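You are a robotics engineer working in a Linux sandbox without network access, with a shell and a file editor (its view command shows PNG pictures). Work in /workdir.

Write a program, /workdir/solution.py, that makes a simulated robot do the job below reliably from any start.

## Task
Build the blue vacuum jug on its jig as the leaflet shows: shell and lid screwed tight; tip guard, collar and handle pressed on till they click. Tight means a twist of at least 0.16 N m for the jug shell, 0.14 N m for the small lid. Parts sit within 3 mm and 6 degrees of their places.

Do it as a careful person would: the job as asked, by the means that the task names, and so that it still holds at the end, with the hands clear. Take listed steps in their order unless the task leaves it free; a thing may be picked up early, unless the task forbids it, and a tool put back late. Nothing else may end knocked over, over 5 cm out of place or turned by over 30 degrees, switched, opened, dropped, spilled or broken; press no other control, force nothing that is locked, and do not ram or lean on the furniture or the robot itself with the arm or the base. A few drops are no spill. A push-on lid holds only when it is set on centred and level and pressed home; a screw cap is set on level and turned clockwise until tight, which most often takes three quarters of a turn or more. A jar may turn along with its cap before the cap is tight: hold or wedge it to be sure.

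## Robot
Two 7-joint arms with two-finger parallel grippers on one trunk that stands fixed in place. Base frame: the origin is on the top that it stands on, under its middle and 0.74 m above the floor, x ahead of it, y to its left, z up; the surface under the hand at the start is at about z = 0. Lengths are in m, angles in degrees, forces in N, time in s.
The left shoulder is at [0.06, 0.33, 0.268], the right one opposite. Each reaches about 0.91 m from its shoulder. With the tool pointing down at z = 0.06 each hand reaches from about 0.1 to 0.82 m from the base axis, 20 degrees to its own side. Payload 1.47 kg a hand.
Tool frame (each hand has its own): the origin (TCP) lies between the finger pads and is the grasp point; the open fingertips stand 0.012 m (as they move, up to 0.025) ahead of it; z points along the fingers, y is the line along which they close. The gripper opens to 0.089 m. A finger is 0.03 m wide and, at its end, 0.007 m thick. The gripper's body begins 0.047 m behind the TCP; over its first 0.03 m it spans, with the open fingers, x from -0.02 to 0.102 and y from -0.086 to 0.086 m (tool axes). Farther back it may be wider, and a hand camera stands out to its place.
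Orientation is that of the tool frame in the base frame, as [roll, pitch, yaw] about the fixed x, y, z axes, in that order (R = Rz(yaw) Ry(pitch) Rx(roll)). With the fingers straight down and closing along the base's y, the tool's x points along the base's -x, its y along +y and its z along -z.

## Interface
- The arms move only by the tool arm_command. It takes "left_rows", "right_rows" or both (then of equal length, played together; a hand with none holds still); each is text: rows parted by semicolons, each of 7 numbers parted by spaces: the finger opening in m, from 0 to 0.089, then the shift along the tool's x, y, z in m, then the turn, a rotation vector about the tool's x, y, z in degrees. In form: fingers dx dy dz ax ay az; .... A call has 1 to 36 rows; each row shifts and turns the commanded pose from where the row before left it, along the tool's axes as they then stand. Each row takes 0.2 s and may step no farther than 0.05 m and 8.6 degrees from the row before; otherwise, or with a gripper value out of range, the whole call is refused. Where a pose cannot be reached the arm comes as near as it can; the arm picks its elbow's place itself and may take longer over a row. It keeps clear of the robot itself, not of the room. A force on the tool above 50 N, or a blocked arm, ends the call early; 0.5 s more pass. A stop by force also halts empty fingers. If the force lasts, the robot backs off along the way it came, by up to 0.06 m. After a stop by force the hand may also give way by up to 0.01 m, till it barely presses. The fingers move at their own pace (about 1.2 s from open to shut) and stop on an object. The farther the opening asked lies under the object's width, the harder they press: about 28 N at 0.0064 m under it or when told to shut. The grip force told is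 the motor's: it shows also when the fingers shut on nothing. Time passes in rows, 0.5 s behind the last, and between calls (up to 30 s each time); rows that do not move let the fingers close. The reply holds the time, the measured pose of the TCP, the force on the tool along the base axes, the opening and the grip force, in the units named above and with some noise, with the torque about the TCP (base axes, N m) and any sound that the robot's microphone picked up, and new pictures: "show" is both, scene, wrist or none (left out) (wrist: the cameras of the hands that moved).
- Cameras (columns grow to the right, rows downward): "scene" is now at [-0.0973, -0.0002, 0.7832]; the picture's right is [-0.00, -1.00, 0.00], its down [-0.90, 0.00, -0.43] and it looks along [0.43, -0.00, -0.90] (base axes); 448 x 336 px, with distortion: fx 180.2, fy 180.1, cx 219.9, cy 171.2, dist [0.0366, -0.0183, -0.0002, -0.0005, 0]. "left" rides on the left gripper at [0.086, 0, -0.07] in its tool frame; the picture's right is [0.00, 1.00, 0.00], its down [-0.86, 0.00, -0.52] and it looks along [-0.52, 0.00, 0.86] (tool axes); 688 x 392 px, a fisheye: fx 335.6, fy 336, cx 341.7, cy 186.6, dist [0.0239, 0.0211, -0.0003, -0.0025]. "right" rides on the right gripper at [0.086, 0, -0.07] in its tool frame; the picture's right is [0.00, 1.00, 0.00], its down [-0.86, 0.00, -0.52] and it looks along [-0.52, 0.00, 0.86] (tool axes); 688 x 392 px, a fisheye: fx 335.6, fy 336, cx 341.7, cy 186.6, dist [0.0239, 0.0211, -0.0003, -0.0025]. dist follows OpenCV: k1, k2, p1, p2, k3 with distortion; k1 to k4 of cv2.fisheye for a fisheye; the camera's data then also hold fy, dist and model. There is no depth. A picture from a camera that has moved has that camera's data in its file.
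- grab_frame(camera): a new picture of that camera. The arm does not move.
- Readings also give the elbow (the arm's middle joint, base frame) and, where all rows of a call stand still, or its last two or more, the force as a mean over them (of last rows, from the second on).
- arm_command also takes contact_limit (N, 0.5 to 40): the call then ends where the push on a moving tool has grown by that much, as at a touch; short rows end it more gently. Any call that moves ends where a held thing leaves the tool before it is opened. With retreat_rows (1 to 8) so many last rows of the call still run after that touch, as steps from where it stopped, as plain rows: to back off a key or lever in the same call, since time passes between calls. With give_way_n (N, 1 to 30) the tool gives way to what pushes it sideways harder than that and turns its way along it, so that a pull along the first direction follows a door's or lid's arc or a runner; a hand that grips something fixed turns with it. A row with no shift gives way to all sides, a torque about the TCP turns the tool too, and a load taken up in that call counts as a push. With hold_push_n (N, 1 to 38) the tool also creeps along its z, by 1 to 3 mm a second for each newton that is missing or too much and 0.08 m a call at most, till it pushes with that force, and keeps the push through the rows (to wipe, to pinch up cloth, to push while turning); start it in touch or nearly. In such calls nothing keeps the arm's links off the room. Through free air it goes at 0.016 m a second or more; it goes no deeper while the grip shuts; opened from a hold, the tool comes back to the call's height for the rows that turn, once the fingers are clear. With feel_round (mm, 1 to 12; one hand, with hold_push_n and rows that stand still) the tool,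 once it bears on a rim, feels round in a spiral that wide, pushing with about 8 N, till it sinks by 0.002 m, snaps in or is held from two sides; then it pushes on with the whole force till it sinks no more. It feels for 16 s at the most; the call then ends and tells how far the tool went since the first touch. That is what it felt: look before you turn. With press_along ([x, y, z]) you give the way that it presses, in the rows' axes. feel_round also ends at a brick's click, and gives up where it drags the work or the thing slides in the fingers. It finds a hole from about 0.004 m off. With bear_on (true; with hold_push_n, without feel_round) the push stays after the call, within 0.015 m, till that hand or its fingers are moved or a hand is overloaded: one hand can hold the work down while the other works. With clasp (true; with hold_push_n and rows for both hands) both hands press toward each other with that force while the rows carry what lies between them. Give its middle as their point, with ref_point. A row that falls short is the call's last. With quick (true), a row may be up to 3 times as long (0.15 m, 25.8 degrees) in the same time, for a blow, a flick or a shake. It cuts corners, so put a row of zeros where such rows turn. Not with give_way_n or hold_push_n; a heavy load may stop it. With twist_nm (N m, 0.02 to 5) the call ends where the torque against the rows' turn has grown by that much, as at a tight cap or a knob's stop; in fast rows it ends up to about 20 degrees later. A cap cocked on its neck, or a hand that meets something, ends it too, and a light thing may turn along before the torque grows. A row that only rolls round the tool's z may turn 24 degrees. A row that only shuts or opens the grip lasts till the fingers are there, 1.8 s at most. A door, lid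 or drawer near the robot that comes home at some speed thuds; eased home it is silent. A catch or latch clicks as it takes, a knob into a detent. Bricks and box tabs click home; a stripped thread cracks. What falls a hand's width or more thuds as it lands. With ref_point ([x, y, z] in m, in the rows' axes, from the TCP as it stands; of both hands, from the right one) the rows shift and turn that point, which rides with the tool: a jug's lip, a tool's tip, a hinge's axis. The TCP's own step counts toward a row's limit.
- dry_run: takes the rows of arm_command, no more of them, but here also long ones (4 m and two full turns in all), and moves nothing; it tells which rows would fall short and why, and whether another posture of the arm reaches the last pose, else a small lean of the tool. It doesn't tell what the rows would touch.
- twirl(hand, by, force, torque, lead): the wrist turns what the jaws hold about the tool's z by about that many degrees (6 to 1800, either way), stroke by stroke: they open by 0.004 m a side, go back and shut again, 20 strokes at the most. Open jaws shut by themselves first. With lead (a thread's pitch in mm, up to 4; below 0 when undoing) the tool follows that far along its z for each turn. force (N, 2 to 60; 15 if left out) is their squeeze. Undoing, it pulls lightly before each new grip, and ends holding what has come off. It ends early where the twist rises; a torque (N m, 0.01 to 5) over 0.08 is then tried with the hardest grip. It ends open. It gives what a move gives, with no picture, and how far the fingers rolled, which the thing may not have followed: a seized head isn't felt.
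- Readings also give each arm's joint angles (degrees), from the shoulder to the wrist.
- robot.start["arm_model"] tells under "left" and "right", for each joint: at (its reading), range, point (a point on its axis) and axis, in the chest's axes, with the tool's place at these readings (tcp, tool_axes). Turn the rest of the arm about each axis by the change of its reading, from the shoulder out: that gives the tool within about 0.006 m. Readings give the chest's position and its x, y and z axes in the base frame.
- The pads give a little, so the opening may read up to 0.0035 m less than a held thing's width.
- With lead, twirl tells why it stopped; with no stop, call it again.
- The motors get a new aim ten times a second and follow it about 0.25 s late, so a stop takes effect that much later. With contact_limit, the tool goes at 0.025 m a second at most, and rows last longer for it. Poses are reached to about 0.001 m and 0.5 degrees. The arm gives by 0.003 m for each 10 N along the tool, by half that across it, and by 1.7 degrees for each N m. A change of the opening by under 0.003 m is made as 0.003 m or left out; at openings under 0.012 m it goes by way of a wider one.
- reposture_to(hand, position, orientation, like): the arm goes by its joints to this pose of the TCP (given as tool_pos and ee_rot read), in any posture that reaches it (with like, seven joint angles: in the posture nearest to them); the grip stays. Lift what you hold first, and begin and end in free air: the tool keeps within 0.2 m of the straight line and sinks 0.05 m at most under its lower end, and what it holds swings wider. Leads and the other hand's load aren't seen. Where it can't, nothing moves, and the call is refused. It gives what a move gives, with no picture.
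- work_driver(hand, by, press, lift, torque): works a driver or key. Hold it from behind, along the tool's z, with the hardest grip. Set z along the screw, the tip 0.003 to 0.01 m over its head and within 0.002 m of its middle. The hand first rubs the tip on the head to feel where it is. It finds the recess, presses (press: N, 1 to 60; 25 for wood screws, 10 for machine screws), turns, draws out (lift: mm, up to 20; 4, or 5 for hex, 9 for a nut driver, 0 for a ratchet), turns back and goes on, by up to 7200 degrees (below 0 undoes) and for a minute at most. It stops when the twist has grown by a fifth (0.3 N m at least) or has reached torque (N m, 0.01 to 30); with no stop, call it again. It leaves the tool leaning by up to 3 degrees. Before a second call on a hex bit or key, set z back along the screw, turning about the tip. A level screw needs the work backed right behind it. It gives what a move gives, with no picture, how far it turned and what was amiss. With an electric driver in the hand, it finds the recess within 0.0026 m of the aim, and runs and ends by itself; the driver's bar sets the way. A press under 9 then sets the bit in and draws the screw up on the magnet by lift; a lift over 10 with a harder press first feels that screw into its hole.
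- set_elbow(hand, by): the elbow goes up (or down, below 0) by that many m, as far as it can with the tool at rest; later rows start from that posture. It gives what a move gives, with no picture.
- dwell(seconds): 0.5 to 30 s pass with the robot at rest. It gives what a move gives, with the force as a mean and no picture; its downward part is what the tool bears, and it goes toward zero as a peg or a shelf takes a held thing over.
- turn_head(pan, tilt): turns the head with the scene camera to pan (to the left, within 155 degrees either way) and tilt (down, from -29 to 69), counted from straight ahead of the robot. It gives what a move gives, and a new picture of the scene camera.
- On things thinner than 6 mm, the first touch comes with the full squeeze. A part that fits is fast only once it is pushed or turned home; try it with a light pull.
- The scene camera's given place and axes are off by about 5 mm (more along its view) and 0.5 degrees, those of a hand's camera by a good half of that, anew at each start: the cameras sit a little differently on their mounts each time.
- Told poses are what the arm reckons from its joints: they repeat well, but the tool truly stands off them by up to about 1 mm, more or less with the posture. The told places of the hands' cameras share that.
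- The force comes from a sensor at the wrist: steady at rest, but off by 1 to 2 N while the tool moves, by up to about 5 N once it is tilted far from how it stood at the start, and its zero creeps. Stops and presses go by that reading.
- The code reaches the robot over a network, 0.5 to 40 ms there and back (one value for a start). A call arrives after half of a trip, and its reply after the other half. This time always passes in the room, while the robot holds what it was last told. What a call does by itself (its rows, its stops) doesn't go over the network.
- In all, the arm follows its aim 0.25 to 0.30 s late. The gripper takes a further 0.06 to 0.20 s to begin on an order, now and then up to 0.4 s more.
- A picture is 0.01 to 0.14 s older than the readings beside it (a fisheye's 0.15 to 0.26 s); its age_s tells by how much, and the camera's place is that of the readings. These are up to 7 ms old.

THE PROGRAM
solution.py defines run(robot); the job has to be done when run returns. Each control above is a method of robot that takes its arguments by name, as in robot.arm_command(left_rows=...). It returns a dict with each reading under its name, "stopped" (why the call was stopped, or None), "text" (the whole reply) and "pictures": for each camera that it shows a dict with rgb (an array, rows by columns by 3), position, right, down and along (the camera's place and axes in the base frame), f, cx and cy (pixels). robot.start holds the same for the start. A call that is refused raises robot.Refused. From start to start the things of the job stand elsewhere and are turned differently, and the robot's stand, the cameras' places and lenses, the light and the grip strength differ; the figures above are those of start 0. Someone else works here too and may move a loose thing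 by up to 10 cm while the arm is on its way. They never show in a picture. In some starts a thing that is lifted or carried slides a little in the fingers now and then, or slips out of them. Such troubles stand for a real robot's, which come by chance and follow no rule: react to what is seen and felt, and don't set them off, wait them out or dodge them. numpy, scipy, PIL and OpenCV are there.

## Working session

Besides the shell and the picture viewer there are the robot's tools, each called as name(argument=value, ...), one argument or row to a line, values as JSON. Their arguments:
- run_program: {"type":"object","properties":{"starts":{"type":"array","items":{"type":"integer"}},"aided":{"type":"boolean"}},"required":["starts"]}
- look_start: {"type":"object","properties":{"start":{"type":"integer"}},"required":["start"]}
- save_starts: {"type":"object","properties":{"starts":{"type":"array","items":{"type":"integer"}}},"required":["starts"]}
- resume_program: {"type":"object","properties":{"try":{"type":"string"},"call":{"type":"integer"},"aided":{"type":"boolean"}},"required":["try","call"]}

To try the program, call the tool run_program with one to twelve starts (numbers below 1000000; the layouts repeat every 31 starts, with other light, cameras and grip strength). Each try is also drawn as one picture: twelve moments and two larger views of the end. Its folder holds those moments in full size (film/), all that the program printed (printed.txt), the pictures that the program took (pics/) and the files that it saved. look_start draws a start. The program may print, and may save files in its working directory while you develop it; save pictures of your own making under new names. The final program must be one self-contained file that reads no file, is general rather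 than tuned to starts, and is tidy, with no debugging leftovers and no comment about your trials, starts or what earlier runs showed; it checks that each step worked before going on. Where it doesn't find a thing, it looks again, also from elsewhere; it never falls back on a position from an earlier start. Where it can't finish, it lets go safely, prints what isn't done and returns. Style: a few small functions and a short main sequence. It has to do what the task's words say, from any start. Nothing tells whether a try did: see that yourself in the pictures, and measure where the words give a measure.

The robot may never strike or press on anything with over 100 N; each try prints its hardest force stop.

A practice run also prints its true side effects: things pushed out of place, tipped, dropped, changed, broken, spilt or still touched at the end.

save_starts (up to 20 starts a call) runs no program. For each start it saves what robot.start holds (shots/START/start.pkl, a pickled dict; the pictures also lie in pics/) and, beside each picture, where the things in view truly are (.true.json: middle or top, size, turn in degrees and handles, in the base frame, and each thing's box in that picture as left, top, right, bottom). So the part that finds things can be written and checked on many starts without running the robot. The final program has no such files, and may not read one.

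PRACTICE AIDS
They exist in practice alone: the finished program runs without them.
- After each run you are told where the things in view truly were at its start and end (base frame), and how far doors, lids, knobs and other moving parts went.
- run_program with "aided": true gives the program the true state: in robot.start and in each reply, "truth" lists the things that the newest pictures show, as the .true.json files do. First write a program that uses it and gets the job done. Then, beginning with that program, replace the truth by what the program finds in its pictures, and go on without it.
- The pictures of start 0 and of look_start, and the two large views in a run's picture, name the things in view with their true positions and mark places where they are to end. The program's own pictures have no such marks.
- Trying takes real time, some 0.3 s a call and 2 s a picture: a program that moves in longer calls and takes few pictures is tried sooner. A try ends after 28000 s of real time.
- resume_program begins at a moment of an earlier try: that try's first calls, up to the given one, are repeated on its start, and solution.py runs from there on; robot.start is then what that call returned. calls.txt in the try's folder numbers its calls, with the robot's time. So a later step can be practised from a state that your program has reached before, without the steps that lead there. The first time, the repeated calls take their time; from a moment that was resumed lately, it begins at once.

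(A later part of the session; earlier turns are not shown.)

```bash
cd /workdir && ls -la . src dev dev/data dev/data_old && cat build.sh && cat src/1_geometry.py
```

```text
.:
total 1492
drwxr-xr-x  8 agent agent    4096 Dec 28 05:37 .
drwxr-xr-x 22 root  root     4096 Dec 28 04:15 ..
-rw-r--r--  1 agent agent      44 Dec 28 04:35 build.sh
drwxr-xr-x  5 agent agent    4096 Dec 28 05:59 dev
-rw-r--r--  1 agent agent 1375007 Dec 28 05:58 m1.png
-rw-r--r--  1 agent agent   98229 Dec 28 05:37 m2.png
drwxr-xr-x  2 agent agent    4096 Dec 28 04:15 pics
drwxr-xr-x 50 agent agent    4096 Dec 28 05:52 runs
drwxr-xr-x 34 agent agent    4096 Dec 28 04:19 shots
-rw-r--r--  1 agent agent    1805 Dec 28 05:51 solution.py
drwxr-xr-x  2 agent agent    4096 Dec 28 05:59 src
drwxr-xr-x  3 agent agent    4096 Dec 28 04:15 start0
-rw-r--r--  1 agent agent     417 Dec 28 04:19 tab.py
-rw-r--r--  1 agent agent     546 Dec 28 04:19 tab2.py

dev:
total 106904
drwxr-xr-x 5 agent agent     4096 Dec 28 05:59 .
drwxr-xr-x 8 agent agent     4096 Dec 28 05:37 ..
drwxr-xr-x 2 agent agent     4096 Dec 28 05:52 __pycache__
-rw-r--r-- 1 agent agent  1619645 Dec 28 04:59 asm2.pkl
-rw-r--r-- 1 agent agent  3239099 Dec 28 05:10 asm3.pkl
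-rw-r--r-- 1 agent agent   809719 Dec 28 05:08 asm4.pkl
-rw-r--r-- 1 agent agent  2429381 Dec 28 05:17 asm5.pkl
-rw-r--r-- 1 agent agent  4858566 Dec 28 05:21 asm6.pkl
-rw-r--r-- 1 agent agent  3239101 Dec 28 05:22 asm7.pkl
-rw-r--r-- 1 agent agent  3239120 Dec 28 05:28 asm8.pkl
-rw-r--r-- 1 agent agent     4721 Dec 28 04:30 base.py
-rw-r--r-- 1 agent agent 29144137 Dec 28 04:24 close26.pkl
drwxr-xr-x 2 agent agent     4096 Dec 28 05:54 data
drwxr-xr-x 2 agent agent     4096 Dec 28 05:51 data_old
-rw-r--r-- 1 agent agent      760 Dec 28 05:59 det.py
-rw-r--r-- 1 agent agent     9609 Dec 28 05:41 exp.py
-rw-r--r-- 1 agent agent     4080 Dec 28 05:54 fit.py
-rw-r--r-- 1 agent agent  9716264 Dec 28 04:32 hand.pkl
-rw-r--r-- 1 agent agent    30974 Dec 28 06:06 jug.py
-rw-r--r-- 1 agent agent     2735 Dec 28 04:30 kin.py
-rw-r--r-- 1 agent agent     3767 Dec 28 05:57 models.py
-rw-r--r-- 1 agent agent     1537 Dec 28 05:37 plot.py
-rw-r--r-- 1 agent agent     1504 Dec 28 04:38 reach.py
-rw-r--r-- 1 agent agent 12146796 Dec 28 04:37 show10.pkl
-rw-r--r-- 1 agent agent 28342295 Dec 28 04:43 show22.pkl
-rw-r--r-- 1 agent agent 10526564 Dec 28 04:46 show22b.pkl
-rw-r--r-- 1 agent agent      765 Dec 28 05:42 t1.py
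-rw-r--r-- 1 agent agent      469 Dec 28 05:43 t2.py
-rw-r--r-- 1 agent agent     1061 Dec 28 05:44 t3.py
-rw-r--r-- 1 agent agent      653 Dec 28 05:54 t4.py
-rw-r--r-- 1 agent agent     1128 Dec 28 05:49 t5.py
-rw-r--r-- 1 agent agent      874 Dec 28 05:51 t6.py
-rw-r--r-- 1 agent agent     1204 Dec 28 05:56 t7.py
-rw-r--r-- 1 agent agent     1241 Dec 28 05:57 t8.py
-rw-r--r-- 1 agent agent     1122 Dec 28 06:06 t9.py

dev/data:
total 79860
drwxr-xr-x 2 agent agent     4096 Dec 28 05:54 .
drwxr-xr-x 5 agent agent     4096 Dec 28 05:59 ..
-rw-r--r-- 1 agent agent 11227048 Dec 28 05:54 0_37254.pkl
-rw-r--r-- 1 agent agent 12079641 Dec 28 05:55 13_37251.pkl
-rw-r--r-- 1 agent agent 11903211 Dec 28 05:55 28_37252.pkl
-rw-r--r-- 1 agent agent 11848219 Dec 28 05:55 2_37256.pkl
-rw-r--r-- 1 agent agent 11192600 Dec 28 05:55 30_37251.pkl
-rw-r--r-- 1 agent agent 12031349 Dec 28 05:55 6_37261.pkl
-rw-r--r-- 1 agent agent 11469143 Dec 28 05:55 8_37260.pkl

dev/data_old:
total 108880
drwxr-xr-x 2 agent agent     4096 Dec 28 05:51 .
drwxr-xr-x 5 agent agent     4096 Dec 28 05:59 ..
-rw-r--r-- 1 agent agent 11477460 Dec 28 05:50 15_36913.pkl
-rw-r--r-- 1 agent agent 12253447 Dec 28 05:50 17_36902.pkl
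-rw-r--r-- 1 agent agent  9270459 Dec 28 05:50 18_36486.pkl
-rw-r--r-- 1 agent agent 11076582 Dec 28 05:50 21_36899.pkl
-rw-r--r-- 1 agent agent 12913852 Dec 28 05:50 22_36909.pkl
-rw-r--r-- 1 agent agent 11824651 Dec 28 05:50 26_36895.pkl
-rw-r--r-- 1 agent agent  9170468 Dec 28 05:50 30_36489.pkl
-rw-r--r-- 1 agent agent  9195195 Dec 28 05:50 4_36486.pkl
-rw-r--r-- 1 agent agent 12084260 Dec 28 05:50 5_36900.pkl
-rw-r--r-- 1 agent agent 12198099 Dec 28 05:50 9_36920.pkl

src:
total 48
drwxr-xr-x 2 agent agent  4096 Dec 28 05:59 .
drwxr-xr-x 8 agent agent  4096 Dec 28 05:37 ..
-rw-r--r-- 1 agent agent  6656 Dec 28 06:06 1_geometry.py
-rw-r--r-- 1 agent agent  4366 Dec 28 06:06 2_parts.py
-rw-r--r-- 1 agent agent  9219 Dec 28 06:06 3_vision.py
-rw-r--r-- 1 agent agent 10733 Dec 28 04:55 4_arms.py
cat /workdir/src/*.py > /workdir/dev/jug.py
import itertools
import math
from dataclasses import dataclass, field
from functools import cached_property

import cv2
import numpy as np
from scipy.interpolate import PchipInterpolator
from scipy.sparse.csgraph import dijkstra
from scipy.spatial.transform import Rotation

MM = 0.001
UP = np.array([0.0, 0.0, 1.0])
OPEN = 0.089
BENCH = np.array([(-0.04, 0.68), (-0.72, 0.84)])


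class Trouble(Exception):
    """A step did not work out; the message says what was seen or felt."""


# ---------------------------------------------------------------- geometry

def turn(axis, degrees):
    return Rotation.from_euler(axis, degrees, degrees=True).as_matrix()


def tool_down(yaw, lean=0.0):
    """Fingers down, camera toward `yaw`; with `lean` the fingers point away from the camera's side."""
    return turn("z", yaw) @ turn("y", lean) @ np.diag([1.0, -1.0, -1.0])


def heading(vector):
    return math.degrees(math.atan2(vector[1], vector[0]))


def wrap(degrees):
    return (degrees + 180.0) % 360.0 - 180.0


def norm(vectors):
    return np.linalg.norm(vectors, axis=-1)


@dataclass
class Pose:
    p: np.ndarray
    R: np.ndarray = field(default_factory=lambda: np.eye(3))

    def __post_init__(self):
        self.p = np.array(self.p, float)

    def __matmul__(self, other):
        return Pose(self.p + self.R @ other.p, self.R @ other.R)

    def inverse(self):
        return Pose(-self.R.T @ self.p, self.R.T)

    def apply(self, points):
        return np.asarray(points) @ self.R.T + self.p

    def shifted(self, by):
        return Pose(self.p + by, self.R)

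    def spun(self, degrees, about):
        """Turned about the vertical through the point `about`."""
        spin = turn("z", degrees)
        return Pose(about + spin @ (self.p - about), spin @ self.R)

    @property
    def yaw(self):
        return heading(self.R[:, 0])

    @property
    def tilt(self):
        return math.degrees(math.acos(np.clip(self.R[2, 2], -1, 1)))


def cylinder(pose, radius, low, high):
    """Distance function of a cylinder along the z axis of `pose`."""
    def distance(points):
        local = (points - pose.p) @ pose.R
        side = np.hypot(local[..., 0], local[..., 1]) - radius
        end = np.maximum(low - local[..., 2], local[..., 2] - high)
        return np.where((side > 0) & (end > 0), np.hypot(side, end), np.maximum(side, end))
    return distance


def polyhedron(pose, faces):
    """Distance function of the solid behind faces given as (normal x, y, z, offset)."""
    faces = np.array(faces, float)
    return lambda points: ((points - pose.p) @ pose.R @ faces[:, :3].T - faces[:, 3]).max(-1)



def nudged(pose, by):
    """The pose shifted (m) and turned (degrees) about its own origin, along and about the outer axes."""
    return Pose(pose.p + by[:3], Rotation.from_rotvec(by[3:], degrees=True).as_matrix() @ pose.R)


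def circle(radius, height, count):
    angles = np.arange(count) * 2 * math.pi / count
    return np.column_stack([radius * np.cos(angles), radius * np.sin(angles), np.full(count, height)])


class Shape:
    """A body turned from a section of (radius, height) corners, with blocks added, and the edges that it shows:
    round rims (radius, height) and lines through points. All are given in mm."""

    CELL, MARGIN = 0.25 * MM, 0.09

    def __init__(self, section=(), rims=(), blocks=(), lines=()):
        self.section = np.array(section, float).reshape(-1, 2) * MM
        self.blocks = np.array(blocks, float).reshape(-1, 3, 2) * MM
        strokes = [(np.array(a) * MM, np.array(b) * MM) for line in lines for a, b in zip(line, line[1:])]
        self.marks = [(a + t * (b - a), (b - a) / norm(b - a)) for a, b in strokes for t in self.steps(a, b)]
        self.marks += [(p * MM, np.cross(UP, p) / r) for r, z in rims for p in circle(r, z, int(12 + 2 * r))]
        self.radius = max([0, *self.section[:, 0], *norm(abs(self.blocks[:, :2]).max(2))])
        self.height = max([0, *self.section[:, 1], *self.blocks[:, 2, 1]])
        if len(self.section):
            cells = np.round((self.section + [0, self.MARGIN]) / self.CELL).astype(np.int32)
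            solid = cv2.fillPoly(np.zeros((cells.max(0) + int(self.MARGIN / self.CELL))[::-1], np.uint8), [cells], 1)
            outer, inner = (cv2.distanceTransform(m, cv2.DIST_L2, cv2.DIST_MASK_PRECISE) for m in (1 - solid, solid))
            self.table = (outer - inner) * self.CELL

    @staticmethod
    def steps(a, b):
        count = int(np.clip(norm(b - a) / 0.0025, 1, 30))
        return (np.arange(count) + 0.5) / count

    def distance(self, points):
        """Signed distance of points given in the body's own frame."""
        least = np.full(points.shape[:-1], np.inf)
        if len(self.section):
            cell = np.stack([points[..., 2] + self.MARGIN, norm(points[..., :2])], -1) / self.CELL
            inside = np.clip(cell + 0.5, 0, np.array(self.table.shape) - 1).astype(int)
            least = self.table[inside[..., 0], inside[..., 1]] + np.maximum(0, norm(cell - inside) - 1) * self.CELL
        for block in self.blocks:
            beyond = np.maximum(block[:, 0] - points, points - block[:, 1])
            least = np.minimum(least, norm(np.maximum(beyond, 0)) + np.minimum(beyond.max(-1), 0))
        return least

    def at(self, pose):
        return lambda points: self.distance((points - pose.p) @ pose.R)

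    def edges(self, eye):
        """Points and directions of the edges and of the outline as seen from `eye` (own frame)."""
        found = list(self.marks)
        for (r, z), side in zip(self.section, np.roll(self.section, -1, 0) - self.section):
            for t in self.steps(0, side) if side[1] > 0.3 * norm(side) and r > 0 else []:
                radius, height = r + t * side[0], z + t * side[1]
                cosine = (radius + side[0] / side[1] * (eye[2] - height)) / max(norm(eye[:2]), 1e-6)
                for sign in (-1, 1) if abs(cosine) < 1 else ():
                    angle = math.atan2(eye[1], eye[0]) + sign * math.acos(cosine)
                    out = np.array([math.cos(angle), math.sin(angle), 0])
                    found.append((radius * out + height * UP, (side[0] * out + side[1] * UP) / norm(side)))
        return np.array(found).transpose(1, 0, 2)


def hidden(points, eye, solids):
    """Which points have one of the solids between them and the eye."""
    rays = (eye - points) / norm(eye - points)[:, None]
    along = np.minimum(np.geomspace(0.0012, 0.4, 110), norm(eye - points)[:, None] - 0.02)
    samples = points[:, None] + along[..., None] * rays[:, None]
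    return np.any([(solid(samples) < -0.5 * MM).any(1) for solid in solids], 0)
```

```bash
cd /workdir && cat src/2_parts.py src/3_vision.py
```

```text
# ---------------------------------------------------------------- the things on the bench

def smooth(*corners):
    """A rounded run of a section through the given (radius, height) corners."""
    radii, heights = np.array(corners, float).T
    steps = np.linspace(heights[0], heights[-1], int((heights[-1] - heights[0]) / 2))
    return list(zip(PchipInterpolator(heights, radii)(steps), steps))


def tube(inner, outer, height):
    section = [(inner, 0), (outer, 0), (outer, height), (inner, height)]
    return Shape(section, rims=section[1:])


def oblong(x0, x1, half, z):
    return [(x1, -half, z), (x0, -half, z), (x0, half, z), (x1, half, z), (x1, -half, z)]


def lying(height, tilt):
    return Pose([0, 0, height * MM], turn("y", tilt))


@dataclass(eq=False)
class Thing:
    """What a thing looks like, and where it is. `tint` is its log colour, seen from above, less the bench's."""
    name: str
    shape: Shape
    tint: tuple
    headings: range = range(1)
    tumbled: tuple = ()
    sheen: float = 1.0
    pose: Pose = None


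JIG = Thing("jig", Shape(
    blocks=[[(-60, 60), (-60, 60), (0, 12)], [(-12, 12), (-82, 82), (0, 3)]],
    lines=[oblong(-60, 60, 60, 12)] + [[(-12, s * 62, 3), (-12, s * 82.3, 3), (12, s * 82.3, 3), (12, s * 62, 3)]
                                       for s in (-1, 1)]), (0, 0, 0), range(-40, 41, 5))
CUP = Thing("cup", Shape([(7, 0), (40.7, 0), (40.7, 33), (36.5, 33), (36.5, 12), (7, 12)],
                         rims=[(40.7, 0), (40.7, 33), (36.5, 33)]), (0, 0, 0))
STAND = Thing("handle stand", Shape(
    blocks=[[(-33, 41), (-20, 20), (0, 4)], [(13, 27), (-8, 8), (0, 103)]],
    lines=[oblong(-33, 40.6, 20, 4)] + [[(x, y, 10), (x, y, 103)] for x in (13.3, 27.2) for y in (-7.8, 7.8)]),
    (0, 0, 0), range(0, 360, 10))
CAP = Thing("base cap", Shape([(0, 0), (44, 0), (44, 12), (39.5, 12), (39.5, 20), (37.2, 20), (37.2, 10), (0, 10)],
                              rims=[(44, 12), (39.5, 20.1), (37.2, 20.1), (37.2, 10.3)]), (0, 0, 0))
GUARD = Thing("tip guard", tube(4.8, 7.45, 11.1), (0, 0, 0))
CUSHION = Thing("cushion", tube(7.9, 18.1, 11.7), (0, 0, 0))
LINER = Thing("liner", Shape(
    [(0, 0), (3.5, 0), (3.5, 8), *smooth((29, 8), (33.5, 12), (34.8, 20), (34.8, 68), (31.8, 86), (26.2, 100), (19.2, 111)),
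     (19.2, 135.8), (15.3, 135.8), (15.3, 100), (0, 100)], rims=[(19.2, 135.8), (15.3, 135.8)]),
    (0, 0, 0), tumbled=(lying(26.5, 75.2),))
GASKET = Thing("gasket", tube(14.6, 22.2, 11), (0, 0, 0))
SHELL = Thing("shell", Shape(
    [(42, 0), *smooth((44, 0), (44.2, 30), (43.4, 60), (41.2, 85), (36.8, 104), (30.3, 120.7)),
     (25.2, 120.7), (25.2, 136.4), (22.5, 136.4), (22.5, 117), (33, 104), (40, 60)],
    rims=[(44, 0), (30.3, 120.7), (25.2, 136.4), (22.5, 136.4)]), (0, 0, 0), tumbled=(lying(47.7, 93.6),))
RING = Thing("trim ring", Shape([(26.3, 0), (31, 0), (31, 4.3), (26.3, 4.3)], rims=[(26.3, 4.3), (31, 4.3)]), (0, 0, 0))
COLLAR = Thing("collar", Shape(
    [(26, 0), (30.6, 0), (29.7, 8), (29.7, 35), (22.5, 35), (22.5, 14), (15.5, 14), (15.5, 11), (26, 11)],
    rims=[(30.6, 0.2), (29.7, 35), (22.5, 35)], blocks=[[(-44, -28), (-7.8, 7.8), (12, 25)], [(20, 38), (-7, 7), (27, 36)]],
    lines=[[(25.4, -15.5, 35), (43.9, 0, 35.6), (25.4, 15.5, 35)], oblong(-44, -30, 7.9, 25.1)[:4],
           oblong(-40.7, -32.5, 4.1, 25.1)]), (0, 0, 0), range(0, 360, 10))
HANDLE = Thing("handle", Shape(
    blocks=[[(-16, 27), (-6.5, 6.5), (104, 114)], [(-26, -19), (-6.5, 6.5), (15, 106)], [(16, 23.5), (-4, 4), (94, 104)]],
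    lines=[[(27.3, y, 110.8), (-7.8, y, 110.8), (-19.5, y, 105.9), (-24.4, y, 94.2), (-24.4, y, 16)] for y in (-7.45, 7.45)]
    + [[(x, -6, z), (x, 6, z)] for x, z in ((27.3, 114.1), (-26.3, 16))]), (0, 0, 0), range(0, 360, 10))
STRAINER = Thing("strainer", Shape(
    [(0, 0), (13, 0), (14, 40), (21.2, 40), (21.2, 42), (12.5, 42), (12, 2), (0, 2)],
    rims=[(13, 0), (21.2, 42), (12.5, 42)]), (0, 0, 0))
LID = Thing("lid", Shape(
    [(0, 0), (21, 0), (21, 13), (30.1, 13), (30.1, 25), (0, 25)], rims=[(30.1, 14.5), (30.1, 25.1)],
    blocks=[[(-44, 3), (-7, 7), (25, 27)], [(-44, -30), (-7, 7), (27, 31)]],
    lines=[[(-40, -7, 31.3), (3.7, -7, 27), (3.7, 7, 27), (-40, 7, 31.3)], [(-44.3, -3, 31.3), (-44.3, 3, 31.3)]]),
    (0, 0, 0), range(0, 360, 10))
LEAFLET = Shape(lines=[[(153, -210, 265), (0, -210, 0), (0, 210, 0), (153, 210, 265)]])


# ---------------------------------------------------------------- seeing

TINT_AXES = np.array([[1 / 3, -1, -0.5], [1 / 3, 0, 1], [1 / 3, 1, -0.5]])


def sample(image, pixels):
    grid = np.asarray(pixels, np.float32).reshape(-1, np.shape(pixels)[-2], 2)
    return cv2.remap(image, grid, None, cv2.INTER_LINEAR).reshape(*np.shape(pixels)[:-1], -1)


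def bench_grid(level, cell):
    x, y = (np.arange(low, high, cell) for low, high in BENCH)
    return np.stack(np.broadcast_arrays(x[:, None], y, level), -1)


def edge_field(tone, floor):
    """Per pixel: the edge's direction as a doubled-angle vector of length 0 to 1, and its contrast."""
    smooth = cv2.GaussianBlur(tone, (0, 0), 0.7)
    gx, gy = cv2.Sobel(smooth, -1, 1, 0) / 8, cv2.Sobel(smooth, -1, 0, 1) / 8
    power = (gx * gx + gy * gy).sum(2)
    scale = power + max(floor ** 2, 6 * np.median(power[power > 0]))
    return np.dstack([(gx * gx - gy * gy).sum(2) / scale, 2 * (gx * gy).sum(2) / scale, np.sqrt(power)])


def adjust(misfit, count):
    """Robust least squares for `count` unknowns, each in units of its expected spread around zero."""
    x = np.zeros(count)
    for scale in (20, 5, 2, 1, 0.5, 0.5, 0.5):
        errors = misfit(x)
        J = np.array([misfit(x + 0.01 * step) - errors for step in np.eye(count)]) / 0.01
        weighted = J / (1 + (errors / scale) ** 2)
        x -= np.linalg.solve(weighted @ J.T + np.eye(count), weighted @ errors + x)
    return x


class View:
    """A hand camera's picture, with the camera's pose and the solids that are in its way."""

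    def __init__(self, picture, mount, blinds):
        axes = np.array([picture[name] for name in ("right", "down", "along")]).T
        self.told = Pose(picture["position"], Rotation.from_matrix(axes).as_matrix())
        self.pose, self.blinds = self.told @ mount, blinds
        self.focal, self.middle = np.array([picture["f"], picture["fy"]]), np.array([picture["cx"], picture["cy"]])
        self.lens = [*picture["dist"][::-1], 1]
        self.tone = np.log(picture["rgb"].astype(np.float32) + 15)
        self.field = edge_field(self.tone, 0.025)

    def project(self, points, camera=None):
        local = (points - (camera or self.pose).p) @ (camera or self.pose).R
        off = norm(local[..., :2]) + 1e-9
        angle = np.arctan2(off, local[..., 2])
        return local[..., :2] * (angle * np.polyval(self.lens, angle ** 2) / off)[..., None] * self.focal + self.middle

    def covers(self, pixels):
        return ((pixels > 3) & (pixels < np.array(self.tone.shape[1::-1]) - 4)).all(-1)

    def outline(self, shape, pose):
        """The shape's edge points that this picture should show (own frame), and their normals in the picture."""
        points, directions = shape.edges(pose.inverse().apply(self.pose.p))
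        pixels = self.project(pose.apply(points))
        along = self.project(pose.apply(points + MM * directions)) - pixels
        shown = self.covers(pixels) & ~hidden(pose.apply(points), self.pose.p, [shape.at(pose), *self.blinds])
        return points[shown], (along[:, ::-1] * [1, -1] / norm(along)[:, None])[shown]

    def evidence(self, pixels, normals):
        """How clearly an edge with the given normal runs through each pixel (-1 to 1), and its contrast."""
        field_here = sample(self.field, pixels)
        nx, ny = normals[..., 0], normals[..., 1]
        return field_here[..., 0] * (nx * nx - ny * ny) + field_here[..., 1] * 2 * nx * ny, field_here[..., 2]

    def match(self, points, normals, reach):
        """For each edge point, how many pixels along its normal the nearest edge lies (nan beyond `reach`)."""
        offsets = np.arange(-reach - 0.5, reach + 0.6, 0.5)
        clear, contrast = self.evidence(self.project(points)[:, None] + offsets[:, None] * normals[:, None],
                                        normals[:, None])
        before, here, after = contrast[:, :-2], contrast[:, 1:-1], contrast[:, 2:]
        peak = (here > before) & (here >= after) & (clear[:, 1:-1] > 0.3)
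        exact = offsets[1:-1] + 0.25 * (before - after) / np.minimum(before - 2 * here + after, -1e-9)
        nearest = np.where(peak, abs(exact), np.inf).argmin(1)
        return np.where(peak.any(1), exact[np.arange(len(points)), nearest], np.nan)

    def misfit(self, shape, pose, reach):
        """A function that tells how far the edges seen lie from the shape's, for another pose of it or the camera."""
        points, normals = self.outline(shape, pose)
        offsets = self.match(pose.apply(points), normals, reach) if len(points) else np.zeros(0)
        points, normals, offsets = (a[np.isfinite(offsets)] for a in (points, normals, offsets))
        seen = self.project(pose.apply(points)) + offsets[:, None] * normals
        return lambda other, camera=None: ((self.project(other.apply(points), camera) - seen) * normals).sum(1)

    def agreement(self, shape, pose):
        """The share of the shape's edges that the picture shows where they should be, and their number."""
        points, normals = self.outline(shape, pose)
        if len(points) < 20:
            return 0.0, len(points)
        return float((abs(self.match(pose.apply(points), normals, 1.5)) < 1).mean()), len(points)

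    def slide(self, shape, pose, shifts):
        """The pose, moved by the one of the shifts that lays the shape's edges best on the picture's."""
        points, normals = self.outline(shape, pose)
        if not len(points):
            return pose
        scores = self.evidence(self.project(pose.apply(points) + shifts[:, None]), normals)[0].mean(1)
        return pose.shifted(shifts[scores.argmax()])

    def fit(self, shape, pose, play):
        """Fit the pose to the nearest edges; `play` is how far it may shift and turn along each of its six ways."""
        first = pose
        for reach in (3, 2, 1.5):
            misfit = self.misfit(shape, pose, reach)
            pose = nudged(first, play * adjust(lambda x: misfit(nudged(first, play * x)), 6))
        return pose

    def plan(self, level, cell):
        """The picture laid onto the level plane at that height: cell centres, log colours and what is in sight."""
        places = bench_grid(level, cell)
        pixels = self.project(places)
        eye = self.pose.p
        behind = eye + (places - eye) * eye[2] / (eye[2] - level)
        blocked = sample(self.shadow, (behind[..., 1::-1] - BENCH[::-1, 0]) / 0.015)[..., 0] > 0.5
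        blur = 0.4 * cell * self.focal[0] / (eye[2] - level)
        return places, sample(cv2.GaussianBlur(self.tone, (0, 0), blur), pixels), self.covers(pixels) & ~blocked

    @cached_property
    def shadow(self):
        """A coarse map of the parts of the bench that the blinds hide."""
        places = bench_grid(0, 0.015)
        return np.float32(hidden(places.reshape(-1, 3), self.pose.p, self.blinds).reshape(places.shape[:2]))

    @cached_property
    def bench_tone(self):
        _, tones, clear = self.plan(0, 0.01)
        return np.median(tones[clear], 0)

    def guesses(self, thing, rest):
        """(score, pose) for the places where the thing, resting that way, matches the picture in outline and tint."""
        eye = rest.inverse().apply(3 * UP)
        points, directions = thing.shape.edges(eye)
        shown = ~hidden(points, eye, [thing.shape.distance]) & (abs(directions @ rest.R[2]) < 0.7)
        points, directions = rest.apply(points[shown]), directions[shown] @ rest.R.T
        level = np.percentile(points[:, 2], 70 - rest.tilt / 3)
        near = abs(points[:, 2] - level) < 0.012 + rest.tilt / 5000
        middle = (points[near].min(0) + points[near].max(0)) / 2 * [1, 1, 0] * (rest.tilt > 0)
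        points, directions = points[near] - middle, directions[near]
        size = np.median(norm(points[:, :2]))
        cell = max(0.0015, size / (12 if rest.tilt else 20))
        places, tones, clear = self.plan(level, cell)
        edges = cv2.split(edge_field(tones, 0.04) * clear[..., None])
        half = int(norm(points[:, :2]).max() / cell) + 2
        spins, maps = [turn("z", d) for d in (range(0, 360, 10) if rest.tilt else thing.headings)], []
        for spin in spins:
            dx, dy = spin[:2] @ directions.T
            kernels = np.zeros((2 * half + 1, 2 * half + 1, 2), np.float32)
            np.add.at(kernels, tuple(np.round(spin[:2] @ points.T / cell).astype(int) + half),
                      np.column_stack([dx * dx - dy * dy, -2 * dx * dy]) / len(points))
            maps.append(sum(cv2.filter2D(edges[k], -1, kernels[..., k]) for k in (0, 1)))
        tints = (cv2.GaussianBlur(tones, (0, 0), 0.5 * size / cell) - self.bench_tone) @ TINT_AXES
        self.debug = places, np.max(maps, 0), tints
        unlike = np.maximum(0, abs(tints - thing.tint) - np.array([0.3, 0.06, 0.03]) * thing.sheen) @ [0.5, 2, 4]
        scores, found = np.max(maps, 0) - unlike, []
        for _ in range(3):
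            best = np.unravel_index(scores.argmax(), scores.shape)
            spin = spins[np.argmax([m[best] for m in maps])]
            found.append((scores[best], Pose(places[best] * [1, 1, 0] - spin @ middle, spin) @ rest))
            scores[norm(places - places[best]) < 0.025] = -1
        return found
```

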